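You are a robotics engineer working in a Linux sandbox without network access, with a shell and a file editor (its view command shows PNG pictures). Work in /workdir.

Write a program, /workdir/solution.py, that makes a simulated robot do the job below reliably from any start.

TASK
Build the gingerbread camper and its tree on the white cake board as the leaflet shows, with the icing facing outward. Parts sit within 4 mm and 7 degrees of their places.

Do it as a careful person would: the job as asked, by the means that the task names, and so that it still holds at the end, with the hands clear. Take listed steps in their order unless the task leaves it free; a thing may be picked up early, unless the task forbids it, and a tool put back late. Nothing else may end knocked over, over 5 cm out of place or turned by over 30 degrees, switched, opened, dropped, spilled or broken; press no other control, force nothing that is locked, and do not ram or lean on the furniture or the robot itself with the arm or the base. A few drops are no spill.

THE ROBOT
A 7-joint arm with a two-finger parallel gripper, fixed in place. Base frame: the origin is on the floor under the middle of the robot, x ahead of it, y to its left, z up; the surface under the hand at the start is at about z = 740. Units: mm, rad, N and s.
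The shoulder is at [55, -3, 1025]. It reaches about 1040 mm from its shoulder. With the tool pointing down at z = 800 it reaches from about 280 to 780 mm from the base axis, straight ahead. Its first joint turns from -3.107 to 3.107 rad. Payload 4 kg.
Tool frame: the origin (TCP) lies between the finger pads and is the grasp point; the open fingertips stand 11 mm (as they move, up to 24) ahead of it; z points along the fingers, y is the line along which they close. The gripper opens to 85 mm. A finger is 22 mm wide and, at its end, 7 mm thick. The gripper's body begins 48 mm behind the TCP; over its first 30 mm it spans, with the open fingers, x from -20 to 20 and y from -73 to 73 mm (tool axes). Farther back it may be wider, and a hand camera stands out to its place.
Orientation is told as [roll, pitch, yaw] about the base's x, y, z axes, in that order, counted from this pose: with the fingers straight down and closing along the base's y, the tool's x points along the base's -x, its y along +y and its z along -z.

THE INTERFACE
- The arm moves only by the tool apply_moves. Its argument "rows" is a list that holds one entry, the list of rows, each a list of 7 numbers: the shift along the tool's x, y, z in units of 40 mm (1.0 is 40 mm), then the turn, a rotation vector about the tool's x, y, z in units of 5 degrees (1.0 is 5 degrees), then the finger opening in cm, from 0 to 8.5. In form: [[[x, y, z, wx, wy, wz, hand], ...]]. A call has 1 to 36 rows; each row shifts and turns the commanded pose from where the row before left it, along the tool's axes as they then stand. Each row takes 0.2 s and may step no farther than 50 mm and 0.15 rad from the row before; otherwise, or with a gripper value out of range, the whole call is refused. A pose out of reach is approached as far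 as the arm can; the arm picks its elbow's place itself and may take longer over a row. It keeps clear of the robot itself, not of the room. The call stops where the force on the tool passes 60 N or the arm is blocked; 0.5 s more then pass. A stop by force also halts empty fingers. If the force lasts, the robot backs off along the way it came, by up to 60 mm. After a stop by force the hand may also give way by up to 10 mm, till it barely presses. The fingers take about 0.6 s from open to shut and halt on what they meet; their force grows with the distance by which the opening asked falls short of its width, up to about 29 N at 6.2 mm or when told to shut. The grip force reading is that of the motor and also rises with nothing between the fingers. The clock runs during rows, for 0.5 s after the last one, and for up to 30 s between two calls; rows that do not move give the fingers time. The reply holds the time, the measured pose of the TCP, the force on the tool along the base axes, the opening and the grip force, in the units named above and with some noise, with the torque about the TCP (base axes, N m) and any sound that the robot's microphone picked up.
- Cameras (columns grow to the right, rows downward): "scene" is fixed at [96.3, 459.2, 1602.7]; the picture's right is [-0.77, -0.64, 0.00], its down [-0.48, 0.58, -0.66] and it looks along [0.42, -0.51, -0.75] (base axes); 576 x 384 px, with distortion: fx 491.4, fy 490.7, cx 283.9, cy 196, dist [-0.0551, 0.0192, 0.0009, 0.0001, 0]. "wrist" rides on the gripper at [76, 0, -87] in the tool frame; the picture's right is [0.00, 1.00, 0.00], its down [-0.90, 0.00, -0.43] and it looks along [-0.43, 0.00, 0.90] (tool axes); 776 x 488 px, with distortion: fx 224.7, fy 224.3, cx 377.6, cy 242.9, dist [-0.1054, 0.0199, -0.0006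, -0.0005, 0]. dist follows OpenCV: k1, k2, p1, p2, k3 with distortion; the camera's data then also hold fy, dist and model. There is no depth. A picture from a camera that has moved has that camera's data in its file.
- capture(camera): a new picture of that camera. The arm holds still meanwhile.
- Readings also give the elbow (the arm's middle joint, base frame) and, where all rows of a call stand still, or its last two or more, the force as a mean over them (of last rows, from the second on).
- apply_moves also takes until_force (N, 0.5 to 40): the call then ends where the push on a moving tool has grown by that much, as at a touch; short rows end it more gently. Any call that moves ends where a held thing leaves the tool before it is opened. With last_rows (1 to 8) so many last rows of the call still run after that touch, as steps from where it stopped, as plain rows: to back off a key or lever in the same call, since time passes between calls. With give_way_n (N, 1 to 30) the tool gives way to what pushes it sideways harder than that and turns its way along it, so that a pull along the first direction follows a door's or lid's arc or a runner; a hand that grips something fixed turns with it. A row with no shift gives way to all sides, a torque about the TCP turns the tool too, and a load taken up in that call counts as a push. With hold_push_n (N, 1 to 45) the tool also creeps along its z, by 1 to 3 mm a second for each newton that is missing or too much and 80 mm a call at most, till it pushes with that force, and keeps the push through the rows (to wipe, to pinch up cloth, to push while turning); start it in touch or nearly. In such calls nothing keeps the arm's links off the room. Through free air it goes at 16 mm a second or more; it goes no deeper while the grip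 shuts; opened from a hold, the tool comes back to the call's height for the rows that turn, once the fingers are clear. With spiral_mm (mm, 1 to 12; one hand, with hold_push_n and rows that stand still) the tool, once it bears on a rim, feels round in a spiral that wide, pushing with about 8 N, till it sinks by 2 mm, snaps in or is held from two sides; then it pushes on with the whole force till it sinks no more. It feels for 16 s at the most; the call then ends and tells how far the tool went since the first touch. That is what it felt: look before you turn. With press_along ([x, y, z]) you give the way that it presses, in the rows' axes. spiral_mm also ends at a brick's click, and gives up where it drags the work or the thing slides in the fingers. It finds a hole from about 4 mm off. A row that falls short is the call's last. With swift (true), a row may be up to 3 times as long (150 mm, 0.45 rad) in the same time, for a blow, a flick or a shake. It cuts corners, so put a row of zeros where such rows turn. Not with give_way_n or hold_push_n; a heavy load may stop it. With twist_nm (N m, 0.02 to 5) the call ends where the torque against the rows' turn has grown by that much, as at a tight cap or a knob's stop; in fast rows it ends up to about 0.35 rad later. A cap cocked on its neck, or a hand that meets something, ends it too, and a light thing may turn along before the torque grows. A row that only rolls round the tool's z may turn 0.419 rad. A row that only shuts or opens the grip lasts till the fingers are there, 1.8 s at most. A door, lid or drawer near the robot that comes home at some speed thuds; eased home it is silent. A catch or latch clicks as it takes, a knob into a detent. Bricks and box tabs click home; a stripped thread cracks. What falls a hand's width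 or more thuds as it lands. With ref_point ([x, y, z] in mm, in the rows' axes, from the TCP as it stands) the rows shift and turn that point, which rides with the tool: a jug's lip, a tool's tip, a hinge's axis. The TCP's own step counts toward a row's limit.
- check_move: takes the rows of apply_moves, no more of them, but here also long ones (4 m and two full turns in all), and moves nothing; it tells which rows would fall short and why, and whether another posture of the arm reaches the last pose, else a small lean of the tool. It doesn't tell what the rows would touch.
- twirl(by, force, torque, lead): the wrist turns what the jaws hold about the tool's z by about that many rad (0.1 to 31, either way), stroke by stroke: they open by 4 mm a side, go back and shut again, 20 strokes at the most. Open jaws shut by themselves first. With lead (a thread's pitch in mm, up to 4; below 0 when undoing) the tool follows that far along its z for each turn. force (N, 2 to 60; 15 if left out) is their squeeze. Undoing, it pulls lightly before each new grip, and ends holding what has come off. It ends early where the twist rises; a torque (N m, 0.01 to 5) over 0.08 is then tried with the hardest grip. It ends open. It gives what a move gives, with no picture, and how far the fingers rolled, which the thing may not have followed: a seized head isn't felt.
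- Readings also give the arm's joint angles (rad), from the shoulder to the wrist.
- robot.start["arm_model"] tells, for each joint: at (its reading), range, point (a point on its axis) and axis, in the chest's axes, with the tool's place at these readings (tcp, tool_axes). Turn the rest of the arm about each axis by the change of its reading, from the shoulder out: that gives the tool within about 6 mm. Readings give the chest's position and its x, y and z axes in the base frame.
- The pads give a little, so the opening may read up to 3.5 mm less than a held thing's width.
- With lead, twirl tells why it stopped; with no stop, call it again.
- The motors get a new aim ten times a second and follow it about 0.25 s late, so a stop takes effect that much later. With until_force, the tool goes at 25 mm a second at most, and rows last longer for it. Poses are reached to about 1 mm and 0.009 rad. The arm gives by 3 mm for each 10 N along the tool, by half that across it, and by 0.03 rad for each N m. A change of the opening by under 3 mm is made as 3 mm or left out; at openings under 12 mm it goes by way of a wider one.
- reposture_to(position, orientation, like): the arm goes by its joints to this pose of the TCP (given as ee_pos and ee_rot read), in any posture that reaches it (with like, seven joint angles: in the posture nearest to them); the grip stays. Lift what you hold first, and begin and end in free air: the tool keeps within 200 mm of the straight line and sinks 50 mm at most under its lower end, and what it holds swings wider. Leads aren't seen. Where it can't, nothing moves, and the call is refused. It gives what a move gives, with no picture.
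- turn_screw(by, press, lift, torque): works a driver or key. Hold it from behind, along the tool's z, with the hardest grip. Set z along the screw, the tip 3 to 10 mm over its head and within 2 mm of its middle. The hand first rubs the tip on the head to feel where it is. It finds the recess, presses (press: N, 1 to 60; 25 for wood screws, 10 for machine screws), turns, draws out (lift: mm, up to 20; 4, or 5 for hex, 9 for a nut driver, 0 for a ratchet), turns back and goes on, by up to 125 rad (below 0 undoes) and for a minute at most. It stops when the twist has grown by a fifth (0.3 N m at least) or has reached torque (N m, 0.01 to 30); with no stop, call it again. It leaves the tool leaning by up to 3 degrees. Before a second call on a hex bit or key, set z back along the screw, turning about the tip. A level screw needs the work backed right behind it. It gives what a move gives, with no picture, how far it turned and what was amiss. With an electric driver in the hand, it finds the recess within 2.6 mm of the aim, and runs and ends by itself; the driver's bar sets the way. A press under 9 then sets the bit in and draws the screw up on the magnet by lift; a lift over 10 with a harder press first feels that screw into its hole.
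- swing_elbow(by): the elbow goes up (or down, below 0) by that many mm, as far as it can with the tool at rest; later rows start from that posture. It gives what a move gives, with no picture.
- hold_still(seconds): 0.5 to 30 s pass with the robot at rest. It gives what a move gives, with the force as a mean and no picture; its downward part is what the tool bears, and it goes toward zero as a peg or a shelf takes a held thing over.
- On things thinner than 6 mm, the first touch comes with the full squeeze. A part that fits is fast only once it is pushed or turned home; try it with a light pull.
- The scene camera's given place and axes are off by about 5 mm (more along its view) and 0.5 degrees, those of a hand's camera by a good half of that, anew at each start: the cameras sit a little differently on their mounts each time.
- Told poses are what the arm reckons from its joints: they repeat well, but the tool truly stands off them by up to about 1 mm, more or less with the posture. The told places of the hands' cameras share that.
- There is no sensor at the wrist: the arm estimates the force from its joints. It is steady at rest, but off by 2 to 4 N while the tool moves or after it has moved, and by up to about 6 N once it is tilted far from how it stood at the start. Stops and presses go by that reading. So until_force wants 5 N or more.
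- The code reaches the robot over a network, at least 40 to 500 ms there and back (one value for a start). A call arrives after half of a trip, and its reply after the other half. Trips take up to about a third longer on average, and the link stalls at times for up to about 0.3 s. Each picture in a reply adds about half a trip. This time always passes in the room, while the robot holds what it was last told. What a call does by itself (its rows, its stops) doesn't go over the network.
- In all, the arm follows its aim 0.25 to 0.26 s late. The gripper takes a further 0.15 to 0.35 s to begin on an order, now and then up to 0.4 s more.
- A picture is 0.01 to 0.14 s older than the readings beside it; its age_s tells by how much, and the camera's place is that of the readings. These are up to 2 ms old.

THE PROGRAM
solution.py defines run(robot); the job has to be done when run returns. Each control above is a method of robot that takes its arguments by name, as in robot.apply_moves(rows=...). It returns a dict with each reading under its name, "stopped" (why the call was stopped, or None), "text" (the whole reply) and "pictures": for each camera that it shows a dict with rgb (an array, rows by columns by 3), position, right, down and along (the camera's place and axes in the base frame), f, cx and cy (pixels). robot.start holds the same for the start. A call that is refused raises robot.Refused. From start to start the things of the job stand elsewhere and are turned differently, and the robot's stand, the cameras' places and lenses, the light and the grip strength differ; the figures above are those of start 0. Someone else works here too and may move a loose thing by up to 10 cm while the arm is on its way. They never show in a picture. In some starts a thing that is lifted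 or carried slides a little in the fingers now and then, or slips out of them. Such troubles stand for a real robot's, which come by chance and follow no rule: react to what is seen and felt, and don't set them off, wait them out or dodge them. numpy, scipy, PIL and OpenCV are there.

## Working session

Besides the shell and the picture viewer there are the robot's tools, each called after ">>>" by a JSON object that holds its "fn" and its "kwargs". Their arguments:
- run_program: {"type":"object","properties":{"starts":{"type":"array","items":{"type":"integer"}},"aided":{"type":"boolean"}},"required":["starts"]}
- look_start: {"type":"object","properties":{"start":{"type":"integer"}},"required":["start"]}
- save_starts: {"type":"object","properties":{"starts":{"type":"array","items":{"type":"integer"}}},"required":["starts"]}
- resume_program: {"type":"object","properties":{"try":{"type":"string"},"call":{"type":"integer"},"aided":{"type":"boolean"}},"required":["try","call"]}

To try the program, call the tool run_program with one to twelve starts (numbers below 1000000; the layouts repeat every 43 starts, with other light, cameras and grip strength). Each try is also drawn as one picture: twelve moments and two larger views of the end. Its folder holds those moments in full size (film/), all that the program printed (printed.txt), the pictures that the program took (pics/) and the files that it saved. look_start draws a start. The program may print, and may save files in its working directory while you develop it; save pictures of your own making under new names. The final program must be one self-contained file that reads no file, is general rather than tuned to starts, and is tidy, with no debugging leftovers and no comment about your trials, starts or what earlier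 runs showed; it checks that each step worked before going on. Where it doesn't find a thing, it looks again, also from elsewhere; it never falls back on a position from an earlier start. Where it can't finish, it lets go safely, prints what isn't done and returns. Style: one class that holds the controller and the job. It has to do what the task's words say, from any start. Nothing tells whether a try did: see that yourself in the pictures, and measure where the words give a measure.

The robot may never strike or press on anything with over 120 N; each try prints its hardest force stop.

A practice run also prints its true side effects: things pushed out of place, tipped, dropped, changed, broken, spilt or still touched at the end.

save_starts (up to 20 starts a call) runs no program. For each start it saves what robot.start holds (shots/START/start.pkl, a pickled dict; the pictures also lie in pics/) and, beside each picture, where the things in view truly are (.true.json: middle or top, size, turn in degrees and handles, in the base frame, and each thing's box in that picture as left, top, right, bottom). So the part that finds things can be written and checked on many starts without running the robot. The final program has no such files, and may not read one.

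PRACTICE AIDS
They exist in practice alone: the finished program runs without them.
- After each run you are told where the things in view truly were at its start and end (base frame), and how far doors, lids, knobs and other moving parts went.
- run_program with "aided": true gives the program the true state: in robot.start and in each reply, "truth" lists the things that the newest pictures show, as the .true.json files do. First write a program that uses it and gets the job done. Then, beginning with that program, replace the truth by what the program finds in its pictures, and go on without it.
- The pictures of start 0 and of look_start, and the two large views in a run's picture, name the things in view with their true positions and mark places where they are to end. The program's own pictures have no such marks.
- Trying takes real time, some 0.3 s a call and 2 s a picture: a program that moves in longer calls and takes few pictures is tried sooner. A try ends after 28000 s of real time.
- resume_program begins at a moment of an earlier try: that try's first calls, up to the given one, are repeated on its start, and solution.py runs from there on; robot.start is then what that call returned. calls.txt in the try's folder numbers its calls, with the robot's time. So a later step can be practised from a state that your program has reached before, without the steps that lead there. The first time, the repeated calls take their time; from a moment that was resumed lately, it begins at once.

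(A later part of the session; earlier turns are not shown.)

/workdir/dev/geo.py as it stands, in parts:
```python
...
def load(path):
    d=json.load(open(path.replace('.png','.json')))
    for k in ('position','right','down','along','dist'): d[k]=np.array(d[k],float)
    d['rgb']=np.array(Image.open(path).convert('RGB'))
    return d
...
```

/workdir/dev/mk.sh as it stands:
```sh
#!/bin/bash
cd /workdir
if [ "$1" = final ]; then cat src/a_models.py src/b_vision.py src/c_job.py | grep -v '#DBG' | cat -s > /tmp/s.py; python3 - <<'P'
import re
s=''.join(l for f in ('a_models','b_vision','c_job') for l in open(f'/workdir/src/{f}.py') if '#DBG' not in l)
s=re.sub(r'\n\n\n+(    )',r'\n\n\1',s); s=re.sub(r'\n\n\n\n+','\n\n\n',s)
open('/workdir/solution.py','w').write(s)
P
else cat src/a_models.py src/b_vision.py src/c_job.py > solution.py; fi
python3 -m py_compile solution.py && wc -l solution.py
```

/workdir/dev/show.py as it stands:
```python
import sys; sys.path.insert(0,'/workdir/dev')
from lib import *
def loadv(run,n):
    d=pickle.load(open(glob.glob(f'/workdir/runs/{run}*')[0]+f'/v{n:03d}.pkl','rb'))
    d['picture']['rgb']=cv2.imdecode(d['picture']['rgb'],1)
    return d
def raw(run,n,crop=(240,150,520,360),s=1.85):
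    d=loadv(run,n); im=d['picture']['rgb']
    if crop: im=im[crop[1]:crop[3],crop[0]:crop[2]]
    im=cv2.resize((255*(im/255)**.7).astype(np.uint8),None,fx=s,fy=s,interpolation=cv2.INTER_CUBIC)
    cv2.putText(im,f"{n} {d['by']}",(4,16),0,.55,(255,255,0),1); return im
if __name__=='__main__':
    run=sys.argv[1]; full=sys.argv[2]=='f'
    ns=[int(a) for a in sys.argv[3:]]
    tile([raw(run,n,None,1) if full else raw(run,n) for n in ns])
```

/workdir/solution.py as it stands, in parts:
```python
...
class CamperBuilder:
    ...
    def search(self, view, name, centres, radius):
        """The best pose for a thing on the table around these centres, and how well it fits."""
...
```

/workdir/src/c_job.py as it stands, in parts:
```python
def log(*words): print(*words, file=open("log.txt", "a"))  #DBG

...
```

>>> {"fn": "run_program", "kwargs": {"starts": [95,103,104,105,129,130,131,132,133,134,135,136], "aided": true}}

```text
start 95: the program ran to its end; ended at 593 s after 398 calls; force stops 0; side effects: none; picture: runs/047_start95/film.png
truly, at the start (base frame, mm): slotted cake board middle [312.0, -374.0, 751.0], turned -123.0 degrees; door side cookie middle [589.0, -191.0, 801.0], turned -137.0 degrees; window side cookie middle [640.0, -246.0, 801.0], turned 43.0 degrees; end wall cookie middle [727.0, -268.0, 793.0], turned -137.0 degrees; chocolate wheel cookie middle [121.0, -534.0, 771.0], turned -143.0 degrees; end wall cookie middle [656.0, -333.0, 793.0], turned -137.0 degrees; chocolate wheel cookie middle [47.0, -589.0, 771.0], turned -143.0 degrees; roof cookie middle [246.0, -727.0, 751.0], turned 106.0 degrees; red gumdrop middle [13.0, -558.0, 772.0], turned -143.0 degrees; green gumdrop middle [102.0, -492.0, 772.0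], turned -143.0 degrees; yellow gumdrop middle [57.0, -525.0, 772.0], turned -143.0 degrees; forked tree cookie middle [154.0, -578.0, 792.0], turned -143.0 degrees; pointed tree cookie middle [80.0, -633.0, 796.0], turned -143.0 degrees; small cookie holder middle [90.0, -569.0, 751.0], turned -143.0 degrees
truly, at the end (base frame, mm): slotted cake board middle [312.0, -374.0, 751.0], turned -123.0 degrees; door side cookie middle [301.0, -322.0, 801.0], turned -123.0 degrees; window side cookie middle [364.0, -363.0, 801.0], turned 57.0 degrees; end wall cookie middle [299.0, -395.0, 793.0], turned -33.0 degrees; chocolate wheel cookie middle [299.0, -296.0, 771.0], turned -122.0 degrees; roof cookie middle [332.0, -342.0, 855.0], turned -123.0 degrees; red gumdrop middle [359.0, -300.0, 861.0], turned -94.0 degrees; green gumdrop middle [286.0, -372.0, 861.0], turned -123.0 degrees; yellow gumdrop middle [323.0, -396.0, 861.0], turned -123.0 degrees; forked tree cookie middle [263.0, -452.0, 792.0], turned -122.0 degrees; pointed tree cookie middle [263.0, -452.0, 809.0], turned -32.0 degrees; large cookie holder middle [641.0, -246.0, 751.0], turned -137.0 degrees; leaflet middle [617.0, -650.0, 873.0], turned -144.0 degrees; small cookie holder middle [90.0, -569.0, 751.0], turned -143.0 degrees
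The camper and its tree are built.

start 103: the program ran to its end; ended at 647 s after 397 calls; force stops 0; side effects: none; picture: runs/047_start103/film.png
truly, at the start (base frame, mm): slotted cake board middle [435.0, -393.0, 751.0], turned -29.0 degrees; door side cookie middle [609.0, -222.0, 801.0], turned -124.0 degrees; window side cookie middle [671.0, -264.0, 801.0], turned 56.0 degrees; end wall cookie middle [760.0, -266.0, 793.0], turned -124.0 degrees; chocolate wheel cookie middle [212.0, -517.0, 771.0], turned -145.0 degrees; end wall cookie middle [706.0, -346.0, 793.0], turned -124.0 degrees; chocolate wheel cookie middle [136.0, -569.0, 771.0], turned -145.0 degrees; roof cookie middle [363.0, -644.0, 751.0], turned 67.0 degrees; red gumdrop middle [103.0, -537.0, 772.0], turned -145.0 degrees; green gumdrop middle [194.0, -475.0, 772.0], turned -145.0 degrees; yellow gumdrop middle [148.0, -506.0, 772.0], turned -145.0 degrees; forked tree cookie middle [243.0, -562.0, 792.0], turned -145.0 degrees; pointed tree cookie middle [167.0, -614.0, 796.0], turned -145.0 degrees; small cookie holder middle [180.0, -551.0, 751.0], turned -145.0 degrees
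truly, at the end (base frame, mm): slotted cake board middle [435.0, -393.0, 751.0], turned -29.0 degrees; door side cookie middle [386.0, -408.0, 801.0], turned -29.0 degrees; window side cookie middle [421.0, -343.0, 801.0], turned 151.0 degrees; chocolate wheel cookie middle [409.0, -319.0, 771.0], turned 151.0 degrees; roof cookie middle [403.0, -375.0, 855.0], turned -29.0 degrees; red gumdrop middle [359.0, -351.0, 861.0], turned -119.0 degrees; green gumdrop middle [436.0, -418.0, 861.0], turned -120.0 degrees; yellow gumdrop middle [458.0, -380.0, 861.0], turned -90.0 degrees; forked tree cookie middle [517.0, -438.0, 792.0], turned -29.0 degrees; pointed tree cookie middle [517.0, -439.0, 809.0], turned -119.0 degrees; large cookie holder middle [671.0, -264.0, 751.0], turned -124.0 degrees; leaflet middle [606.0, -668.0, 873.0], turned -135.0 degrees; small cookie holder middle [180.0, -551.0, 751.0], turned -145.0 degrees
The camper and its tree are built.

start 104: the program ran to its end; ended at 774 s after 477 calls; force stops 0; side effects: none; picture: runs/047_start104/film.png
truly, at the start (base frame, mm): slotted cake board middle [370.0, -495.0, 751.0], turned 108.0 degrees; door side cookie middle [496.0, -230.0, 801.0], turned -134.0 degrees; window side cookie middle [551.0, -282.0, 801.0], turned 46.0 degrees; end wall cookie middle [638.0, -299.0, 793.0], turned -134.0 degrees; chocolate wheel cookie middle [201.0, -644.0, 771.0], turned -154.0 degrees; end wall cookie middle [572.0, -368.0, 793.0], turned -134.0 degrees; chocolate wheel cookie middle [118.0, -684.0, 771.0], turned -154.0 degrees; roof cookie middle [305.0, -836.0, 751.0], turned -156.0 degrees; red gumdrop middle [90.0, -648.0, 772.0], turned -154.0 degrees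; green gumdrop middle [189.0, -600.0, 772.0], turned -154.0 degrees; yellow gumdrop middle [140.0, -624.0, 772.0], turned -154.0 degrees; forked tree cookie middle [225.0, -693.0, 792.0], turned -154.0 degrees; pointed tree cookie middle [142.0, -734.0, 796.0], turned -154.0 degrees; small cookie holder middle [164.0, -673.0, 751.0], turned -154.0 degrees
truly, at the end (base frame, mm): slotted cake board middle [370.0, -495.0, 751.0], turned 108.0 degrees; door side cookie middle [416.0, -518.0, 801.0], turned 108.0 degrees; window side cookie middle [346.0, -542.0, 801.0], turned -72.0 degrees; end wall cookie middle [362.0, -471.0, 793.0], turned -162.0 degrees; chocolate wheel cookie middle [438.0, -535.0, 771.0], turned -72.0 degrees; roof cookie middle [382.0, -529.0, 855.0], turned 108.0 degrees; red gumdrop middle [398.0, -576.0, 861.0], turned -132.0 degrees; green gumdrop middle [387.0, -474.0, 861.0], turned -132.0 degrees; yellow gumdrop middle [346.0, -488.0, 861.0], turned -132.0 degrees; forked tree cookie middle [341.0, -406.0, 792.0], turned -72.0 degrees; pointed tree cookie middle [341.0, -406.0, 809.0], turned 18.0 degrees; large cookie holder middle [551.0, -282.0, 751.0], turned -134.0 degrees; leaflet middle [658.0, -702.0, 873.0], turned -126.0 degrees; small cookie holder middle [164.0, -673.0, 751.0], turned -154.0 degrees
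The camper and its tree are built.

start 105: the program ran to its end; ended at 690 s after 476 calls; force stops 0; side effects: none; picture: runs/047_start105/film.png
truly, at the start (base frame, mm): slotted cake board middle [287.0, -540.0, 751.0], turned -61.0 degrees; door side cookie middle [501.0, -236.0, 801.0], turned -140.0 degrees; window side cookie middle [549.0, -293.0, 801.0], turned 40.0 degrees; end wall cookie middle [634.0, -320.0, 793.0], turned -140.0 degrees; chocolate wheel cookie middle [83.0, -617.0, 771.0], turned -126.0 degrees; end wall cookie middle [561.0, -381.0, 793.0], turned -140.0 degrees; chocolate wheel cookie middle [30.0, -692.0, 771.0], turned -126.0 degrees; roof cookie middle [250.0, -836.0, 751.0], turned -108.0 degrees; red gumdrop middle [-12.0, -673.0, 772.0], turned -126.0 degrees; green gumdrop middle [52.0, -583.0, 772.0], turned -126.0 degrees; yellow gumdrop middle [20.0, -628.0, 772.0], turned -126.0 degrees; forked tree cookie middle [128.0, -649.0, 792.0], turned -126.0 degrees; pointed tree cookie middle [75.0, -724.0, 796.0], turned -126.0 degrees; small cookie holder middle [65.0, -660.0, 751.0], turned -126.0 degrees
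truly, at the end (base frame, mm): slotted cake board middle [287.0, -540.0, 751.0], turned -61.0 degrees; door side cookie middle [237.0, -526.0, 801.0], turned -61.0 degrees; window side cookie middle [301.0, -490.0, 801.0], turned 119.0 degrees; end wall cookie middle [240.0, -454.0, 793.0], turned -151.0 degrees; chocolate wheel cookie middle [213.0, -516.0, 771.0], turned 119.0 degrees; roof cookie middle [270.0, -509.0, 855.0], turned -61.0 degrees; red gumdrop middle [246.0, -464.0, 861.0], turned -91.0 degrees; green gumdrop middle [275.0, -563.0, 861.0], turned -91.0 degrees; yellow gumdrop middle [313.0, -542.0, 861.0], turned -91.0 degrees; forked tree cookie middle [332.0, -622.0, 792.0], turned -61.0 degrees; pointed tree cookie middle [333.0, -622.0, 809.0], turned -151.0 degrees; leaflet middle [610.0, -720.0, 873.0], turned -141.0 degrees; small cookie holder middle [65.0, -660.0, 751.0], turned -126.0 degrees; large cookie holder middle [549.0, -293.0, 751.0], turned -140.0 degrees
The camper and its tree are built.

start 129: the program ran to its end; ended at 654 s after 394 calls; force stops 0; side effects: none; picture: runs/047_start129/film.png
truly, at the start (base frame, mm): slotted cake board middle [482.0, -109.0, 751.0], turned -18.0 degrees; door side cookie middle [454.0, 194.0, 801.0], turned -72.0 degrees; window side cookie middle [525.0, 218.0, 801.0], turned 108.0 degrees; end wall cookie middle [581.0, 287.0, 793.0], turned -72.0 degrees; chocolate wheel cookie middle [365.0, -360.0, 771.0], turned -93.0 degrees; end wall cookie middle [611.0, 196.0, 793.0], turned -72.0 degrees; chocolate wheel cookie middle [360.0, -452.0, 771.0], turned -93.0 degrees; roof cookie middle [569.0, -335.0, 751.0], turned 179.0 degrees; red gumdrop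 middle [314.0, -458.0, 772.0], turned -93.0 degrees; green gumdrop middle [321.0, -349.0, 772.0], turned -93.0 degrees; yellow gumdrop middle [318.0, -404.0, 772.0], turned -93.0 degrees; forked tree cookie middle [420.0, -364.0, 792.0], turned -93.0 degrees; pointed tree cookie middle [415.0, -456.0, 796.0], turned -93.0 degrees; small cookie holder middle [373.0, -407.0, 751.0], turned -93.0 degrees
truly, at the end (base frame, mm): slotted cake board middle [482.0, -109.0, 751.0], turned -18.0 degrees; door side cookie middle [435.0, -133.0, 801.0], turned -18.0 degrees; window side cookie middle [458.0, -63.0, 801.0], turned 162.0 degrees; chocolate wheel cookie middle [442.0, -41.0, 771.0], turned -18.0 degrees; end wall cookie middle [388.0, -79.0, 793.0], turned -108.0 degrees; roof cookie middle [447.0, -97.0, 855.0], turned -18.0 degrees; red gumdrop middle [399.0, -82.0, 861.0], turned -47.0 degrees; green gumdrop middle [488.0, -134.0, 861.0], turned -47.0 degrees; yellow gumdrop middle [502.0, -91.0, 861.0], turned -47.0 degrees; forked tree cookie middle [571.0, -137.0, 792.0], turned -18.0 degrees; pointed tree cookie middle [571.0, -137.0, 809.0], turned 73.0 degrees; leaflet middle [787.0, -144.0, 873.0], turned -89.0 degrees; large cookie holder middle [525.0, 218.0, 751.0], turned -72.0 degrees; small cookie holder middle [373.0, -407.0, 751.0], turned -93.0 degrees
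The camper and its tree are built.

start 130: the program ran to its end; ended at 696 s after 419 calls; force stops 0; side effects: none; picture: runs/047_start130/film.png
truly, at the start (base frame, mm): slotted cake board middle [344.0, -504.0, 751.0], turned -34.0 degrees; door side cookie middle [495.0, -235.0, 801.0], turned -134.0 degrees; window side cookie middle [549.0, -287.0, 801.0], turned 46.0 degrees; end wall cookie middle [636.0, -305.0, 793.0], turned -134.0 degrees; chocolate wheel cookie middle [139.0, -564.0, 771.0], turned -133.0 degrees; end wall cookie middle [570.0, -374.0, 793.0], turned -134.0 degrees; chocolate wheel cookie middle [77.0, -632.0, 771.0], turned -133.0 degrees; roof cookie middle [198.0, -800.0, 751.0], turned -152.0 degrees; red gumdrop middle [37.0, -608.0, 772.0], turned -133.0 degrees; green gumdrop middle [112.0, -527.0, 772.0], turned -133.0 degrees; yellow gumdrop middle [75.0, -567.0, 772.0], turned -133.0 degrees; forked tree cookie middle [179.0, -602.0, 792.0], turned -133.0 degrees; pointed tree cookie middle [117.0, -669.0, 796.0], turned -133.0 degrees; large cookie holder middle [549.0, -287.0, 751.0], turned -134.0 degrees
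truly, at the end (base frame, mm): slotted cake board middle [344.0, -504.0, 751.0], turned -34.0 degrees; door side cookie middle [292.0, -514.0, 801.0], turned -34.0 degrees; window side cookie middle [334.0, -453.0, 801.0], turned 146.0 degrees; chocolate wheel cookie middle [325.0, -428.0, 771.0], turned 146.0 degrees; roof cookie middle [313.0, -484.0, 855.0], turned -34.0 degrees; red gumdrop middle [272.0, -455.0, 861.0], turned -94.0 degrees; green gumdrop middle [342.0, -531.0, 861.0], turned -125.0 degrees; yellow gumdrop middle [367.0, -494.0, 861.0], turned -94.0 degrees; forked tree cookie middle [421.0, -557.0, 792.0], turned -34.0 degrees; pointed tree cookie middle [422.0, -557.0, 809.0], turned -124.0 degrees; leaflet middle [577.0, -721.0, 873.0], turned -141.0 degrees; large cookie holder middle [549.0, -287.0, 751.0], turned -134.0 degrees; small cookie holder middle [115.0, -605.0, 751.0], turned -133.0 degrees
The camper and its tree are built.

start 131: the program ran to its end; ended at 630 s after 398 calls; force stops 0; side effects: none; picture: runs/047_start131/film.png
truly, at the start (base frame, mm): slotted cake board middle [521.0, -448.0, 751.0], turned -143.0 degrees; door side cookie middle [608.0, -79.0, 801.0], turned -140.0 degrees; window side cookie middle [656.0, -137.0, 801.0], turned 40.0 degrees; end wall cookie middle [742.0, -163.0, 793.0], turned -140.0 degrees; chocolate wheel cookie middle [277.0, -545.0, 771.0], turned -127.0 degrees; end wall cookie middle [668.0, -225.0, 793.0], turned -140.0 degrees; chocolate wheel cookie middle [221.0, -619.0, 771.0], turned -127.0 degrees; roof cookie middle [375.0, -306.0, 751.0], turned -174.0 degrees; red gumdrop middle [180.0, -599.0, 772.0], turned -127.0 degrees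; green gumdrop middle [246.0, -511.0, 772.0], turned -127.0 degrees; yellow gumdrop middle [213.0, -555.0, 772.0], turned -127.0 degrees; forked tree cookie middle [321.0, -578.0, 792.0], turned -127.0 degrees; pointed tree cookie middle [265.0, -652.0, 796.0], turned -127.0 degrees; small cookie holder middle [257.0, -588.0, 751.0], turned -127.0 degrees; large cookie holder middle [656.0, -137.0, 751.0], turned -140.0 degrees
truly, at the end (base frame, mm): slotted cake board middle [521.0, -448.0, 751.0], turned -143.0 degrees; door side cookie middle [528.0, -396.0, 801.0], turned -143.0 degrees; window side cookie middle [572.0, -456.0, 801.0], turned 37.0 degrees; end wall cookie middle [500.0, -463.0, 793.0], turned -53.0 degrees; chocolate wheel cookie middle [536.0, -371.0, 771.0], turned -143.0 degrees; roof cookie middle [550.0, -426.0, 855.0], turned -143.0 degrees; red gumdrop middle [591.0, -396.0, 861.0], turned -83.0 degrees; green gumdrop middle [497.0, -440.0, 861.0], turned -113.0 degrees; yellow gumdrop middle [524.0, -474.0, 861.0], turned -113.0 degrees; forked tree cookie middle [446.0, -504.0, 792.0], turned 36.0 degrees; pointed tree cookie middle [446.0, -504.0, 809.0], turned -53.0 degrees; leaflet middle [700.0, -650.0, 873.0], turned -128.0 degrees; large cookie holder middle [656.0, -137.0, 751.0], turned -140.0 degrees; small cookie holder middle [257.0, -588.0, 751.0], turned -127.0 degrees
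The camper and its tree are built.

start 132: the program ran to its end; ended at 658 s after 407 calls; force stops 0; side effects: none; picture: runs/047_start132/film.png
truly, at the start (base frame, mm): slotted cake board middle [350.0, -362.0, 751.0], turned -25.0 degrees; door side cookie middle [519.0, -175.0, 801.0], turned -134.0 degrees; window side cookie middle [573.0, -227.0, 801.0], turned 46.0 degrees; end wall cookie middle [660.0, -245.0, 793.0], turned -134.0 degrees; chocolate wheel cookie middle [66.0, -507.0, 771.0], turned -129.0 degrees; end wall cookie middle [593.0, -314.0, 793.0], turned -134.0 degrees; chocolate wheel cookie middle [9.0, -578.0, 771.0], turned -129.0 degrees; roof cookie middle [227.0, -627.0, 751.0], turned -166.0 degrees; red gumdrop middle [-32.0, -557.0, 772.0], turned -129.0 degrees; green gumdrop middle [37.0, -472.0, 772.0], turned -129.0 degrees; yellow gumdrop middle [3.0, -514.0, 772.0], turned -129.0 degrees; forked tree cookie middle [109.0, -541.0, 792.0], turned -129.0 degrees; pointed tree cookie middle [52.0, -613.0, 796.0], turned -129.0 degrees; small cookie holder middle [45.0, -549.0, 751.0], turned -129.0 degrees
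truly, at the end (base frame, mm): slotted cake board middle [350.0, -362.0, 751.0], turned -25.0 degrees; door side cookie middle [301.0, -379.0, 801.0], turned -26.0 degrees; window side cookie middle [333.0, -313.0, 801.0], turned 154.0 degrees; end wall cookie middle [261.0, -320.0, 793.0], turned -115.0 degrees; chocolate wheel cookie middle [275.0, -384.0, 771.0], turned 155.0 degrees; roof cookie middle [316.0, -345.0, 855.0], turned -26.0 degrees; red gumdrop middle [271.0, -323.0, 861.0], turned -85.0 degrees; green gumdrop middle [351.0, -386.0, 861.0], turned -85.0 degrees; yellow gumdrop middle [371.0, -348.0, 861.0], turned -85.0 degrees; forked tree cookie middle [434.0, -401.0, 792.0], turned -25.0 degrees; pointed tree cookie middle [435.0, -401.0, 809.0], turned -115.0 degrees; leaflet middle [602.0, -522.0, 873.0], turned -139.0 degrees; large cookie holder middle [573.0, -227.0, 751.0], turned -134.0 degrees
The camper and its tree are built.

start 133: the program ran to its end; ended at 633 s after 406 calls; force stops 0; side effects: none; picture: runs/047_start133/film.png
truly, at the start (base frame, mm): slotted cake board middle [500.0, -84.0, 751.0], turned -82.0 degrees; door side cookie middle [430.0, 212.0, 801.0], turned -77.0 degrees; window side cookie middle [503.0, 229.0, 801.0], turned 103.0 degrees; end wall cookie middle [565.0, 293.0, 793.0], turned -77.0 degrees; chocolate wheel cookie middle [360.0, -340.0, 771.0], turned -86.0 degrees; end wall cookie middle [587.0, 199.0, 793.0], turned -77.0 degrees; chocolate wheel cookie middle [367.0, -432.0, 771.0], turned -86.0 degrees; roof cookie middle [563.0, -352.0, 751.0], turned 2.0 degrees; red gumdrop middle [323.0, -445.0, 772.0], turned -86.0 degrees; green gumdrop middle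 [315.0, -335.0, 772.0], turned -86.0 degrees; yellow gumdrop middle [319.0, -390.0, 772.0], turned -86.0 degrees; forked tree cookie middle [415.0, -336.0, 792.0], turned -86.0 degrees; pointed tree cookie middle [422.0, -428.0, 796.0], turned -86.0 degrees; small cookie holder middle [374.0, -385.0, 751.0], turned -86.0 degrees
truly, at the end (base frame, mm): slotted cake board middle [500.0, -84.0, 751.0], turned -82.0 degrees; door side cookie middle [458.0, -53.0, 801.0], turned -82.0 degrees; window side cookie middle [531.0, -43.0, 801.0], turned 98.0 degrees; end wall cookie middle [485.0, 14.0, 793.0], turned -172.0 degrees; chocolate wheel cookie middle [439.0, -34.0, 771.0], turned -82.0 degrees; roof cookie middle [493.0, -48.0, 855.0], turned -82.0 degrees; red gumdrop middle [487.0, 1.0, 861.0], turned -21.0 degrees; green gumdrop middle [479.0, -101.0, 861.0], turned -52.0 degrees; yellow gumdrop middle [523.0, -95.0, 861.0], turned -51.0 degrees; forked tree cookie middle [512.0, -176.0, 792.0], turned -82.0 degrees; pointed tree cookie middle [512.0, -177.0, 809.0], turned 8.0 degrees; leaflet middle [793.0, -2.0, 873.0], turned -90.0 degrees; large cookie holder middle [503.0, 229.0, 751.0], turned -77.0 degrees; small cookie holder middle [374.0, -385.0, 751.0], turned -86.0 degrees
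The camper and its tree are built.

start 134: the program ran to its end; ended at 759 s after 467 calls; force stops 0; side effects: none; picture: runs/047_start134/film.png
truly, at the start (base frame, mm): slotted cake board middle [433.0, -377.0, 751.0], turned -60.0 degrees; door side cookie middle [586.0, -123.0, 801.0], turned -146.0 degrees; window side cookie middle [628.0, -185.0, 801.0], turned 34.0 degrees; end wall cookie middle [710.0, -220.0, 793.0], turned -146.0 degrees; chocolate wheel cookie middle [211.0, -436.0, 771.0], turned -134.0 degrees; end wall cookie middle [630.0, -274.0, 793.0], turned -146.0 degrees; chocolate wheel cookie middle [147.0, -502.0, 771.0], turned -134.0 degrees; roof cookie middle [332.0, -661.0, 751.0], turned -44.0 degrees; red gumdrop middle [109.0, -477.0, 772.0], turned -134.0 degrees; green gumdrop middle [185.0, -398.0, 772.0], turned -134.0 degrees; yellow gumdrop middle [147.0, -437.0, 772.0], turned -134.0 degrees; forked tree cookie middle [251.0, -474.0, 792.0], turned -134.0 degrees; pointed tree cookie middle [187.0, -540.0, 796.0], turned -134.0 degrees; small cookie holder middle [187.0, -476.0, 751.0], turned -134.0 degrees
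truly, at the end (base frame, mm): slotted cake board middle [433.0, -377.0, 751.0], turned -60.0 degrees; door side cookie middle [382.0, -363.0, 801.0], turned -60.0 degrees; window side cookie middle [446.0, -326.0, 801.0], turned 120.0 degrees; chocolate wheel cookie middle [448.0, -300.0, 771.0], turned -60.0 degrees; end wall cookie middle [383.0, -291.0, 793.0], turned -150.0 degrees; roof cookie middle [414.0, -344.0, 855.0], turned -60.0 degrees; red gumdrop middle [390.0, -300.0, 861.0], turned -90.0 degrees; green gumdrop middle [419.0, -398.0, 861.0], turned -121.0 degrees; yellow gumdrop middle [459.0, -376.0, 861.0], turned -91.0 degrees; forked tree cookie middle [478.0, -458.0, 792.0], turned -60.0 degrees; pointed tree cookie middle [478.0, -458.0, 809.0], turned 30.0 degrees; leaflet middle [662.0, -561.0, 873.0], turned -129.0 degrees; large cookie holder middle [628.0, -185.0, 751.0], turned -146.0 degrees; small cookie holder middle [187.0, -476.0, 751.0], turned -134.0 degrees
The camper and its tree are built.

start 135: the program ran to its end; ended at 754 s after 400 calls; force stops 0; side effects: none; picture: runs/047_start135/film.png
truly, at the start (base frame, mm): slotted cake board middle [436.0, -430.0, 751.0], turned -125.0 degrees; door side cookie middle [558.0, -131.0, 801.0], turned -143.0 degrees; window side cookie middle [603.0, -190.0, 801.0], turned 37.0 degrees; end wall cookie middle [687.0, -221.0, 793.0], turned -143.0 degrees; chocolate wheel cookie middle [183.0, -508.0, 771.0], turned -139.0 degrees; end wall cookie middle [610.0, -279.0, 793.0], turned -143.0 degrees; chocolate wheel cookie middle [113.0, -568.0, 771.0], turned -139.0 degrees; roof cookie middle [403.0, -765.0, 751.0], turned -173.0 degrees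; red gumdrop middle [77.0, -540.0, 772.0], turned -139.0 degrees; green gumdrop middle [160.0, -468.0, 772.0], turned -139.0 degrees; yellow gumdrop middle [118.0, -504.0, 772.0], turned -139.0 degrees; forked tree cookie middle [218.0, -550.0, 792.0], turned -139.0 degrees; pointed tree cookie middle [149.0, -610.0, 796.0], turned -139.0 degrees; small cookie holder middle [154.0, -546.0, 751.0], turned -139.0 degrees
truly, at the end (base frame, mm): slotted cake board middle [436.0, -430.0, 751.0], turned -125.0 degrees; door side cookie middle [427.0, -379.0, 801.0], turned -125.0 degrees; window side cookie middle [487.0, -422.0, 801.0], turned 55.0 degrees; end wall cookie middle [422.0, -451.0, 793.0], turned -35.0 degrees; chocolate wheel cookie middle [428.0, -352.0, 771.0], turned -125.0 degrees; roof cookie middle [459.0, -400.0, 855.0], turned -125.0 degrees; red gumdrop middle [488.0, -359.0, 861.0], turned -96.0 degrees; green gumdrop middle [412.0, -428.0, 861.0], turned -126.0 degrees; yellow gumdrop middle [448.0, -454.0, 861.0], turned -95.0 degrees; forked tree cookie middle [383.0, -506.0, 792.0], turned -125.0 degrees; pointed tree cookie middle [382.0, -505.0, 809.0], turned -36.0 degrees; leaflet middle [691.0, -581.0, 873.0], turned -145.0 degrees; large cookie holder middle [603.0, -190.0, 751.0], turned -143.0 degrees; small cookie holder middle [154.0, -546.0, 751.0], turned -139.0 degrees
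The camper and its tree are built.

start 136: the program ran to its end; ended at 628 s after 402 calls; force stops 0; side effects: none; picture: runs/047_start136/film.png
truly, at the start (base frame, mm): slotted cake board middle [405.0, -488.0, 751.0], turned 49.0 degrees; door side cookie middle [555.0, -206.0, 801.0], turned -127.0 degrees; window side cookie middle [615.0, -251.0, 801.0], turned 53.0 degrees; end wall cookie middle [704.0, -258.0, 793.0], turned -127.0 degrees; chocolate wheel cookie middle [103.0, -519.0, 771.0], turned -123.0 degrees; end wall cookie middle [646.0, -335.0, 793.0], turned -127.0 degrees; chocolate wheel cookie middle [53.0, -596.0, 771.0], turned -123.0 degrees; roof cookie middle [206.0, -742.0, 751.0], turned 131.0 degrees; red gumdrop middle [10.0, -580.0, 772.0], turned -123.0 degrees; green gumdrop middle [70.0, -487.0, 772.0], turned -123.0 degrees; yellow gumdrop middle [40.0, -533.0, 772.0], turned -123.0 degrees; forked tree cookie middle [149.0, -549.0, 792.0], turned -123.0 degrees; pointed tree cookie middle [99.0, -626.0, 796.0], turned -123.0 degrees; small cookie holder middle [87.0, -563.0, 751.0], turned -123.0 degrees
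truly, at the end (base frame, mm): slotted cake board middle [405.0, -488.0, 751.0], turned 49.0 degrees; door side cookie middle [408.0, -540.0, 801.0], turned 49.0 degrees; window side cookie middle [352.0, -492.0, 801.0], turned -131.0 degrees; chocolate wheel cookie middle [325.0, -498.0, 771.0], turned -131.0 degrees; end wall cookie middle [340.0, -563.0, 793.0], turned -41.0 degrees; roof cookie middle [380.0, -516.0, 856.0], turned 49.0 degrees; red gumdrop middle [346.0, -553.0, 861.0], turned -101.0 degrees; green gumdrop middle [430.0, -493.0, 861.0], turned -70.0 degrees; yellow gumdrop middle [397.0, -465.0, 861.0], turned -71.0 degrees; forked tree cookie middle [466.0, -419.0, 792.0], turned -131.0 degrees; pointed tree cookie middle [466.0, -419.0, 809.0], turned -41.0 degrees; leaflet middle [663.0, -598.0, 873.0], turned -129.0 degrees; large cookie holder middle [615.0, -251.0, 751.0], turned -127.0 degrees
The camper and its tree are built.
```

```bash
cd /workdir; python dev/judge.py '047_*' | cut -c1-250; grep -E "NOTE|FAILED|LOST|GAVE|HEARD|stopped" runs/047_*/log.txt | cut -c1-200 | head -40; sed -n '/STEP roof/,/STEP yellow/p' runs/047_start95/log.txt | cut -c1-150; python dev/ih.py 2.5 $(ls runs | grep -E '^(047)_') 2>&1 | cut -c1-150 | head
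```

```text
047_start95 OK worst 1.7 closings 20 maxF 7.3 views 100
047_start103 OK worst 1.4 closings 23 maxF 5.6 views 100
047_start104 OK worst 2.1 closings 28 maxF 4.3 views 108
047_start105 OK worst 2.2 closings 34 maxF 4.1 views 100
047_start129 OK worst 1.4 closings 22 maxF 4.7 views 101
047_start130 OK worst 1.6 closings 25 maxF 5.9 views 100
047_start131 OK worst 1.8 closings 21 maxF 6.2 views 100
     in-hand: [(40, 'window side', [0.6, -0.3, 0.1], 4)]
047_start132 OK worst 2.2 closings 20 maxF 4.6 views 105
     [roof] PICK FAILED
047_start133 OK worst 2.0 closings 20 maxF 5.7 views 100
047_start134 OK worst 1.9 closings 30 maxF 4.3 views 100
     in-hand: [(54, 'roof', [-0.4, -0.6, 4.7], 0)]
047_start135 OK worst 2.1 closings 21 maxF 7.7 views 101
047_start136 OK worst 2.0 closings 22 maxF 4.1 views 100
     in-hand: [(54, 'roof', [-2.0, -0.3, 5.7], 1)]
runs/047_start132/log.txt:   PICK FAILED
STEP roof 296.8
   plan roof: cost 1.6 cake board heading 180 pitch 10 lean 0 goal 0
   v50 fit roof: [-0.03  0.24  0.16] +-[0.13 0.11 0.15] share 0.91 n 534 colour 0.75 area 9784 least 0.89
   v51 fit roof: [ 0.27  0.04 -0.05] +-[0.08 0.09 0.11] share 0.79 n 478 colour 0.78 area 20704 least 0.74
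   v52 fit roof: [-0.4   0.24] +-[0.06 0.07] share 0.76 n 450 colour 0.74 area 30519 least 0.77
   grip asked 25.55 gap 25.8 force 0.9 [0.8, -0.3, 0.3]
   grip asked 24.20 gap 25.8 force 7.3 [0.7, -0.3, 0.2]
   closed 25.8 7.3 [0.7, -0.3, 0.2] [-0.03 -0.13 -0.    0.13  0.03 -0.4 ]
   lifted 25.8 7.0 [2.1, -0.9, -1.4]
   v53 fit roof: [ 0.24  0.37 -0.07 -0.05 -0.3 ] +-[0.08 0.07 0.13 0.15 0.08] share 0.81 n 417 colour 0.75 area 28729 least 0.71
   v54 fit roof: [-0.18 -0.25  0.12 -0.02  0.07] +-[0.09 0.08 0.14 0.16 0.09] share 0.82 n 423 colour 0.78 area 28546 least 0.79
   v54 fit cake board: [-0.27 -0.48  0.01] +-[0.15 0.56 0.17] share 1.00 n 62 colour 0.83 area 2272 least 1.00
   v54 fit cake board: [-0.25 -0.2   0.04] +-[0.14 0.35 0.12] share 1.00 n 62 colour 0.83 area 2277 least 1.00
   v55 fit roof: [-0.02 -0.04 -0.21  0.1  -0.  ] +-[0.09 0.07 0.13 0.15 0.09] share 0.80 n 412 colour 0.75 area 28586 least 0.73
   v55 fit cake board: [0.12 0.26 0.06] +-[0.12 0.43 0.14] share 0.90 n 78 colour 0.74 area 3231 least 0.76
   v55 fit cake board: [0.13 0.12 0.02] +-[0.12 0.31 0.11] share 0.90 n 78 colour 0.75 area 3211 least 0.76
   seated [-0.34  0.05  0.04] [0.4, 0.8, 0.9] 25.8 6.9
   v56 fit roof: [-0.34 -0.1  -0.02  0.33 -0.2  -0.25] +-[0.08 0.09 0.2  0.41 0.24 0.12] share 0.75 n 420 colour 0.79 area 20314 least 0.64
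STEP yellow gumdrop 336.0
047_start105 95 pointed tree carry [-1.8 -0.3 -1.8] tilt 0 1.8 6.8
047_start131 40 window side carry [ 0.6 -0.3  0.1] tilt 4 2.9 6.8
047_start134 54 roof carry [-0.4 -0.6  4.7] tilt 0 3.6 26.0
047_start136 54 roof carry [-2.  -0.3  5.7] tilt 1 4.1 25.8
```

```bash
cd /workdir; for d in runs/0{26,34,41,45,47}_*; do python - "$d" <<'P'
import sys,re
L=open(sys.argv[1]+'/log.txt').read().split('\n'); step='kit'; ev=[]
for l in L:
    if l.startswith('STEP'): step=' '.join(l.split()[1:-1])
    if step!='kit' and (l.strip().startswith('search') or 'FAILED' in l or 'LOST' in l or 'GAVE' in l or 'NOTE' in l): ev.append(step+':'+' '.join(l.split()[:3]))
    if l.startswith('calibration'): ev.append('cal')
if ev!=['cal']: print(sys.argv[1][5:],'; '.join(dict.fromkeys(ev))[:260])
P
done; cat dev/judge.py
```

```text
026_start12 cal; green gumdrop:PICK FAILED
026_start18 cal; roof:search roof: [; roof:PICK FAILED
026_start19 cal; roof:search roof: [; roof:PICK FAILED; roof:LOST at lift
034_start45 cal; green gumdrop:LOST at lift; green gumdrop:PICK FAILED; green gumdrop:GAVE UP the
034_start49 cal; green gumdrop:LOST at lift; green gumdrop:PICK FAILED
034_start55 cal; first wheel:search cake board:
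041_start56 cal; yellow gumdrop:PICK FAILED; yellow gumdrop:NOTE survey [; yellow gumdrop:GAVE UP the
041_start57 cal; red gumdrop:PICK FAILED; red gumdrop:NOTE survey [
041_start58 cal; yellow gumdrop:PICK FAILED; yellow gumdrop:GAVE UP the
041_start61 cal; yellow gumdrop:NOTE survey [
041_start62 cal; red gumdrop:NOTE survey [
041_start86 cal; red gumdrop:NOTE survey [400.7
041_start89 cal; red gumdrop:NOTE survey [
045_start101 cal; roof:PICK FAILED; roof:search roof: [
045_start95 cal; roof:LOST; roof:search roof: [; roof:search roof: [438.4; roof:GAVE UP the
045_start99 cal; roof:LOST; roof:PICK FAILED
047_start132 cal; roof:PICK FAILED; roof:search roof: [
"""judges aided runs from the last truth of each part; also lists notable log lines"""
import sys; sys.path.insert(0,'/workdir/dev')
from ih import *
import re
GOAL={'wheel':[(-59,52.5,771,0,180),(-59,-52.5,771,0,180)],'end wall':[(-99,0,793,-90,360),(25,0,793,90,360)],'window side':[(-37,37,801,180,360)],'door side':[(-37,-37,801,0,360)],
 'roof':[(-37,0,855,0,360)],'yellow':[(13,22,861,0,1)],'green':[(13,-22,861,0,1)],'red gum':[(-87,0,861,0,1)],'forked':[(93,0,792,0,180)],'pointed':[(93,0,809,90,180)]}
for d0 in sorted(sum([glob.glob(f'/workdir/runs/{r}') for r in sys.argv[1:]],[]),key=lambda p:int(p.split('start')[-1])):
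    fs=sorted(glob.glob(d0+'/v[0-9]*.pkl')); T=[pickle.load(open(f,'rb'))['truth'] or [] for f in fs]
    B=[t for ts in T for t in ts if 'board' in t['name']]
    bad=[]; worst=0
    if B:
        b=B[-1]; F=np.linalg.inv(pose(*b['centre'][:2],0,b['yaw']))
        for key,gs in GOAL.items():
            for g in gs:
                res=None
                for ts in T[::-1]:
                    c=[t for t in ts if key in t['name'] and (len(gs)==1 or np.linalg.norm(moved(F,t['centre'])-g[:3])<40)]
                    if c: res=c[0]; break
                if res is None: bad.append(f'{key} absent'); continue
                e=np.linalg.norm(moved(F,res['centre'])-g[:3]); a=abs((res['yaw']-b['yaw']-g[3]+g[4]/2)%g[4]-g[4]/2); tl=0 if key=='wheel' else res['tilt']
                worst=max(worst,e)
                if e>3.5 or a>5 or tl>5: bad.append(f"{key} off {e:.0f} yaw {a:.0f} tilt {tl}")
    L=open(d0+'/log.txt').read().split('\n'); step=''; notes=[]; grips=[]
    for l in L:
        if l.startswith('STEP'): step=' '.join(l.split()[1:-1])
        if re.search('HEARD|LOST|FAILED|GAVE|stopped|lag|NOTE',l): notes.append(f'     [{step}] '+l.strip()[:170])
        m=re.search(r'grip asked (\S+) gap (\S+) force (\S+)',l)
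        if m: grips.append(float(m[3]))
    slid=[(n,k,e.round(1).tolist(),t['tilt']) for n,k,by,e,t,r in rows(os.path.basename(d0)) if np.linalg.norm(e)>2.8 or (t['tilt']>3 and k[-5:]!='wheel' and by!='find' and k!='roof')]
    print(os.path.basename(d0),'OK' if B and not bad else 'BAD '+'; '.join(bad),f'worst {worst:.1f} closings {len(grips)} maxF {max(grips,default=0)} views {len(fs)}')
    for n in notes[:10]: print(n)
    if slid: print('     in-hand:',slid[:6])
```

```bash
cd /workdir; python - <<'P'
import pickle,glob,json,numpy as np
for s in range(20):
    d=pickle.load(open(f'shots/{s}/start.pkl','rb'))
    p=d['pictures']['scene']
    fs=glob.glob(f'shots/{s}/**/*scene*.true.json',recursive=True)
    T=json.load(open(fs[0]))
    T=T if isinstance(T,list) else T.get('things',T)
    out=[]
    for key in ('board','large','small','roof'):
        t=[t for t in T if key in t['name']]
        out.append(np.round(t[0].get('centre',t[0].get('middle'))[:2]).astype(int).tolist() if t else None)
    print(s,np.round(p['position']).astype(int).tolist(),np.round(p['along'],2).tolist(),np.round(d['ee_pos']).astype(int).tolist(),out)
P
```

```text
0 [96, 459, 1603] [0.42, -0.51, -0.75] [247, -348, 1054] [[482, -109], None, [373, -407], [569, -335]]
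1 [-396, -800, 1480] [0.72, 0.32, -0.61] [500, -213, 994] [[344, -504], [549, -287], None, [198, -800]]
2 [-59, -804, 1514] [0.53, 0.46, -0.71] [263, -377, 1055] [[521, -448], None, [257, -588], [375, -306]]
3 [345, 388, 1466] [-0.02, -0.79, -0.61] [-55, -372, 1069] [[350, -362], None, [46, -549], [227, -627]]
4 [109, -783, 1918] [0.25, 0.51, -0.83] [530, -37, 1002] [[500, -84], [503, 229], None, [563, -352]]
5 [-254, -786, 1404] [0.65, 0.5, -0.57] [349, -314, 1061] [[433, -377], [628, -185], [187, -475], [332, -661]]
6 [-247, -444, 1654] [0.62, 0.01, -0.78] [428, -169, 1074] [[436, -430], [603, -191], None, [402, -765]]
7 [-657, -866, 1642] [0.74, 0.33, -0.58] [434, -151, 1061] [[405, -488], [615, -251], None, [206, -742]]
8 [-163, 407, 1402] [0.69, -0.49, -0.54] [156, -417, 1068] [[504, -127], None, [442, -441], [628, -444]]
9 [-782, -544, 1582] [0.85, 0.05, -0.53] [399, -279, 1027] [[312, -374], [640, -246], None, [245, -727]]
10 [-364, -611, 1637] [0.6, 0.14, -0.79] [-81, -367, 1044] [[239, -461], None, [20, -576], [147, -740]]
11 [612, 334, 1405] [-0.32, -0.75, -0.58] [182, -422, 1052] [[295, -442], None, [69, -585], [222, -725]]
12 [-279, -930, 1381] [0.57, 0.59, -0.57] [153, -394, 1021] [[296, -442], None, [105, -584], [246, -731]]
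13 [-369, -806, 1499] [0.71, 0.27, -0.65] [300, -319, 1022] [[322, -493], [546, -258], None, [274, -832]]
14 [-431, -709, 1497] [0.73, 0.23, -0.64] [508, -190, 1034] [[311, -438], [563, -243], None, [167, -765]]
15 [-864, -669, 1388] [0.9, 0.23, -0.38] [177, -472, 994] [[379, -303], None, [105, -425], [235, -623]]
16 [-81, -621, 1608] [0.52, 0.37, -0.77] [339, -264, 1034] [[517, -146], None, [395, -446], [580, -493]]
17 [632, 247, 1525] [-0.23, -0.68, -0.7] [133, -440, 1039] [[435, -393], None, [180, -551], [363, -644]]
18 [-252, -1011, 1412] [0.61, 0.53, -0.58] [396, -298, 1062] [[370, -495], [551, -282], None, [305, -836]]
19 [-506, -572, 1469] [0.8, 0.02, -0.6] [194, -374, 1013] [[287, -540], [549, -293], [65, -660], [251, -836]]
```

View /workdir/runs/047_start133/film.png

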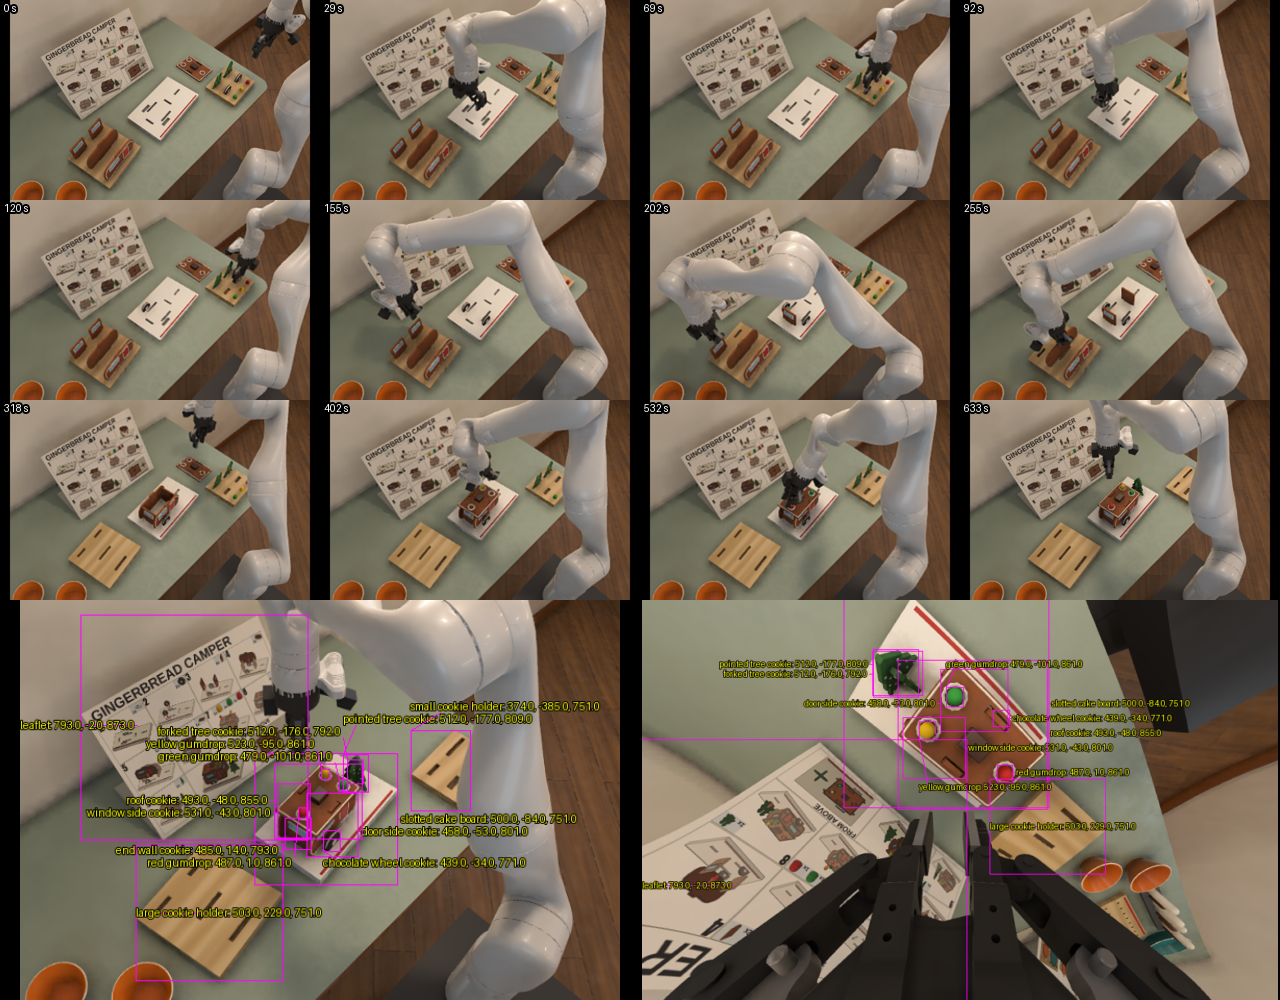

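```bash
cd /workdir; dev/mk.sh final; awk 'length>120{print FILENAME": "FNR": "length}' solution.py; python -m pyflakes solution.py 2>&1 | head; python - <<'P'
import ast,re
src=open('/workdir/solution.py').read(); t=ast.parse(src)
names=[n.name for n in ast.walk(t) if isinstance(n,ast.FunctionDef)]+[x.id for n in t.body if isinstance(n,ast.Assign) for tt in n.targets for x in ast.walk(tt) if isinstance(x,ast.Name)]
print('once:',[n for n in names if len(re.findall(r'\b'+n+r'\b',src))<2])
kw={k.arg for n in ast.walk(t) if isinstance(n,ast.Call) and getattr(n.func,'id','')=='SimpleNamespace' for k in n.keywords}
print('unused fields:',[k for k in kw if not re.search(r'\.'+k+r'\b',src)])
for f in ast.walk(t):
    if isinstance(f,ast.FunctionDef):
        st={x.id for x in ast.walk(f) if isinstance(x,ast.Name) and isinstance(x.ctx,ast.Store)}|{a.arg for a in f.args.args}
        ld={x.id for x in ast.walk(f) if isinstance(x,ast.Name) and isinstance(x.ctx,ast.Load)}
        if st-ld-{'_','self'}: print(f.name,st-ld)
P
grep -n -iE "open\(|pickle|log\(|truth|start [0-9]|DBG|trial" solution.py
```

```text
1357 solution.py
solution.py: 158: 121
solution.py: 201: 124
solution.py: 230: 121
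solution.py: 826: 122
solution.py: 1030: 122
solution.py: 1059: 123
solution.py: 1096: 121
solution.py: 1097: 130
solution.py: 1129: 126
solution.py: 1142: 121
solution.py: 1225: 125
python3.13: No module named pyflakes
once: ['run', '__init__']
unused fields: []
sweep {'_', 'score'}
22:# For each kind of surface: its colour, and how far log(R/G), log(B/G) and log(brightness) stray.
442:        logs = np.log(rgb + 4)
444:                         np.log(rgb.mean(axis=-1) + 4)], axis=-1)
```

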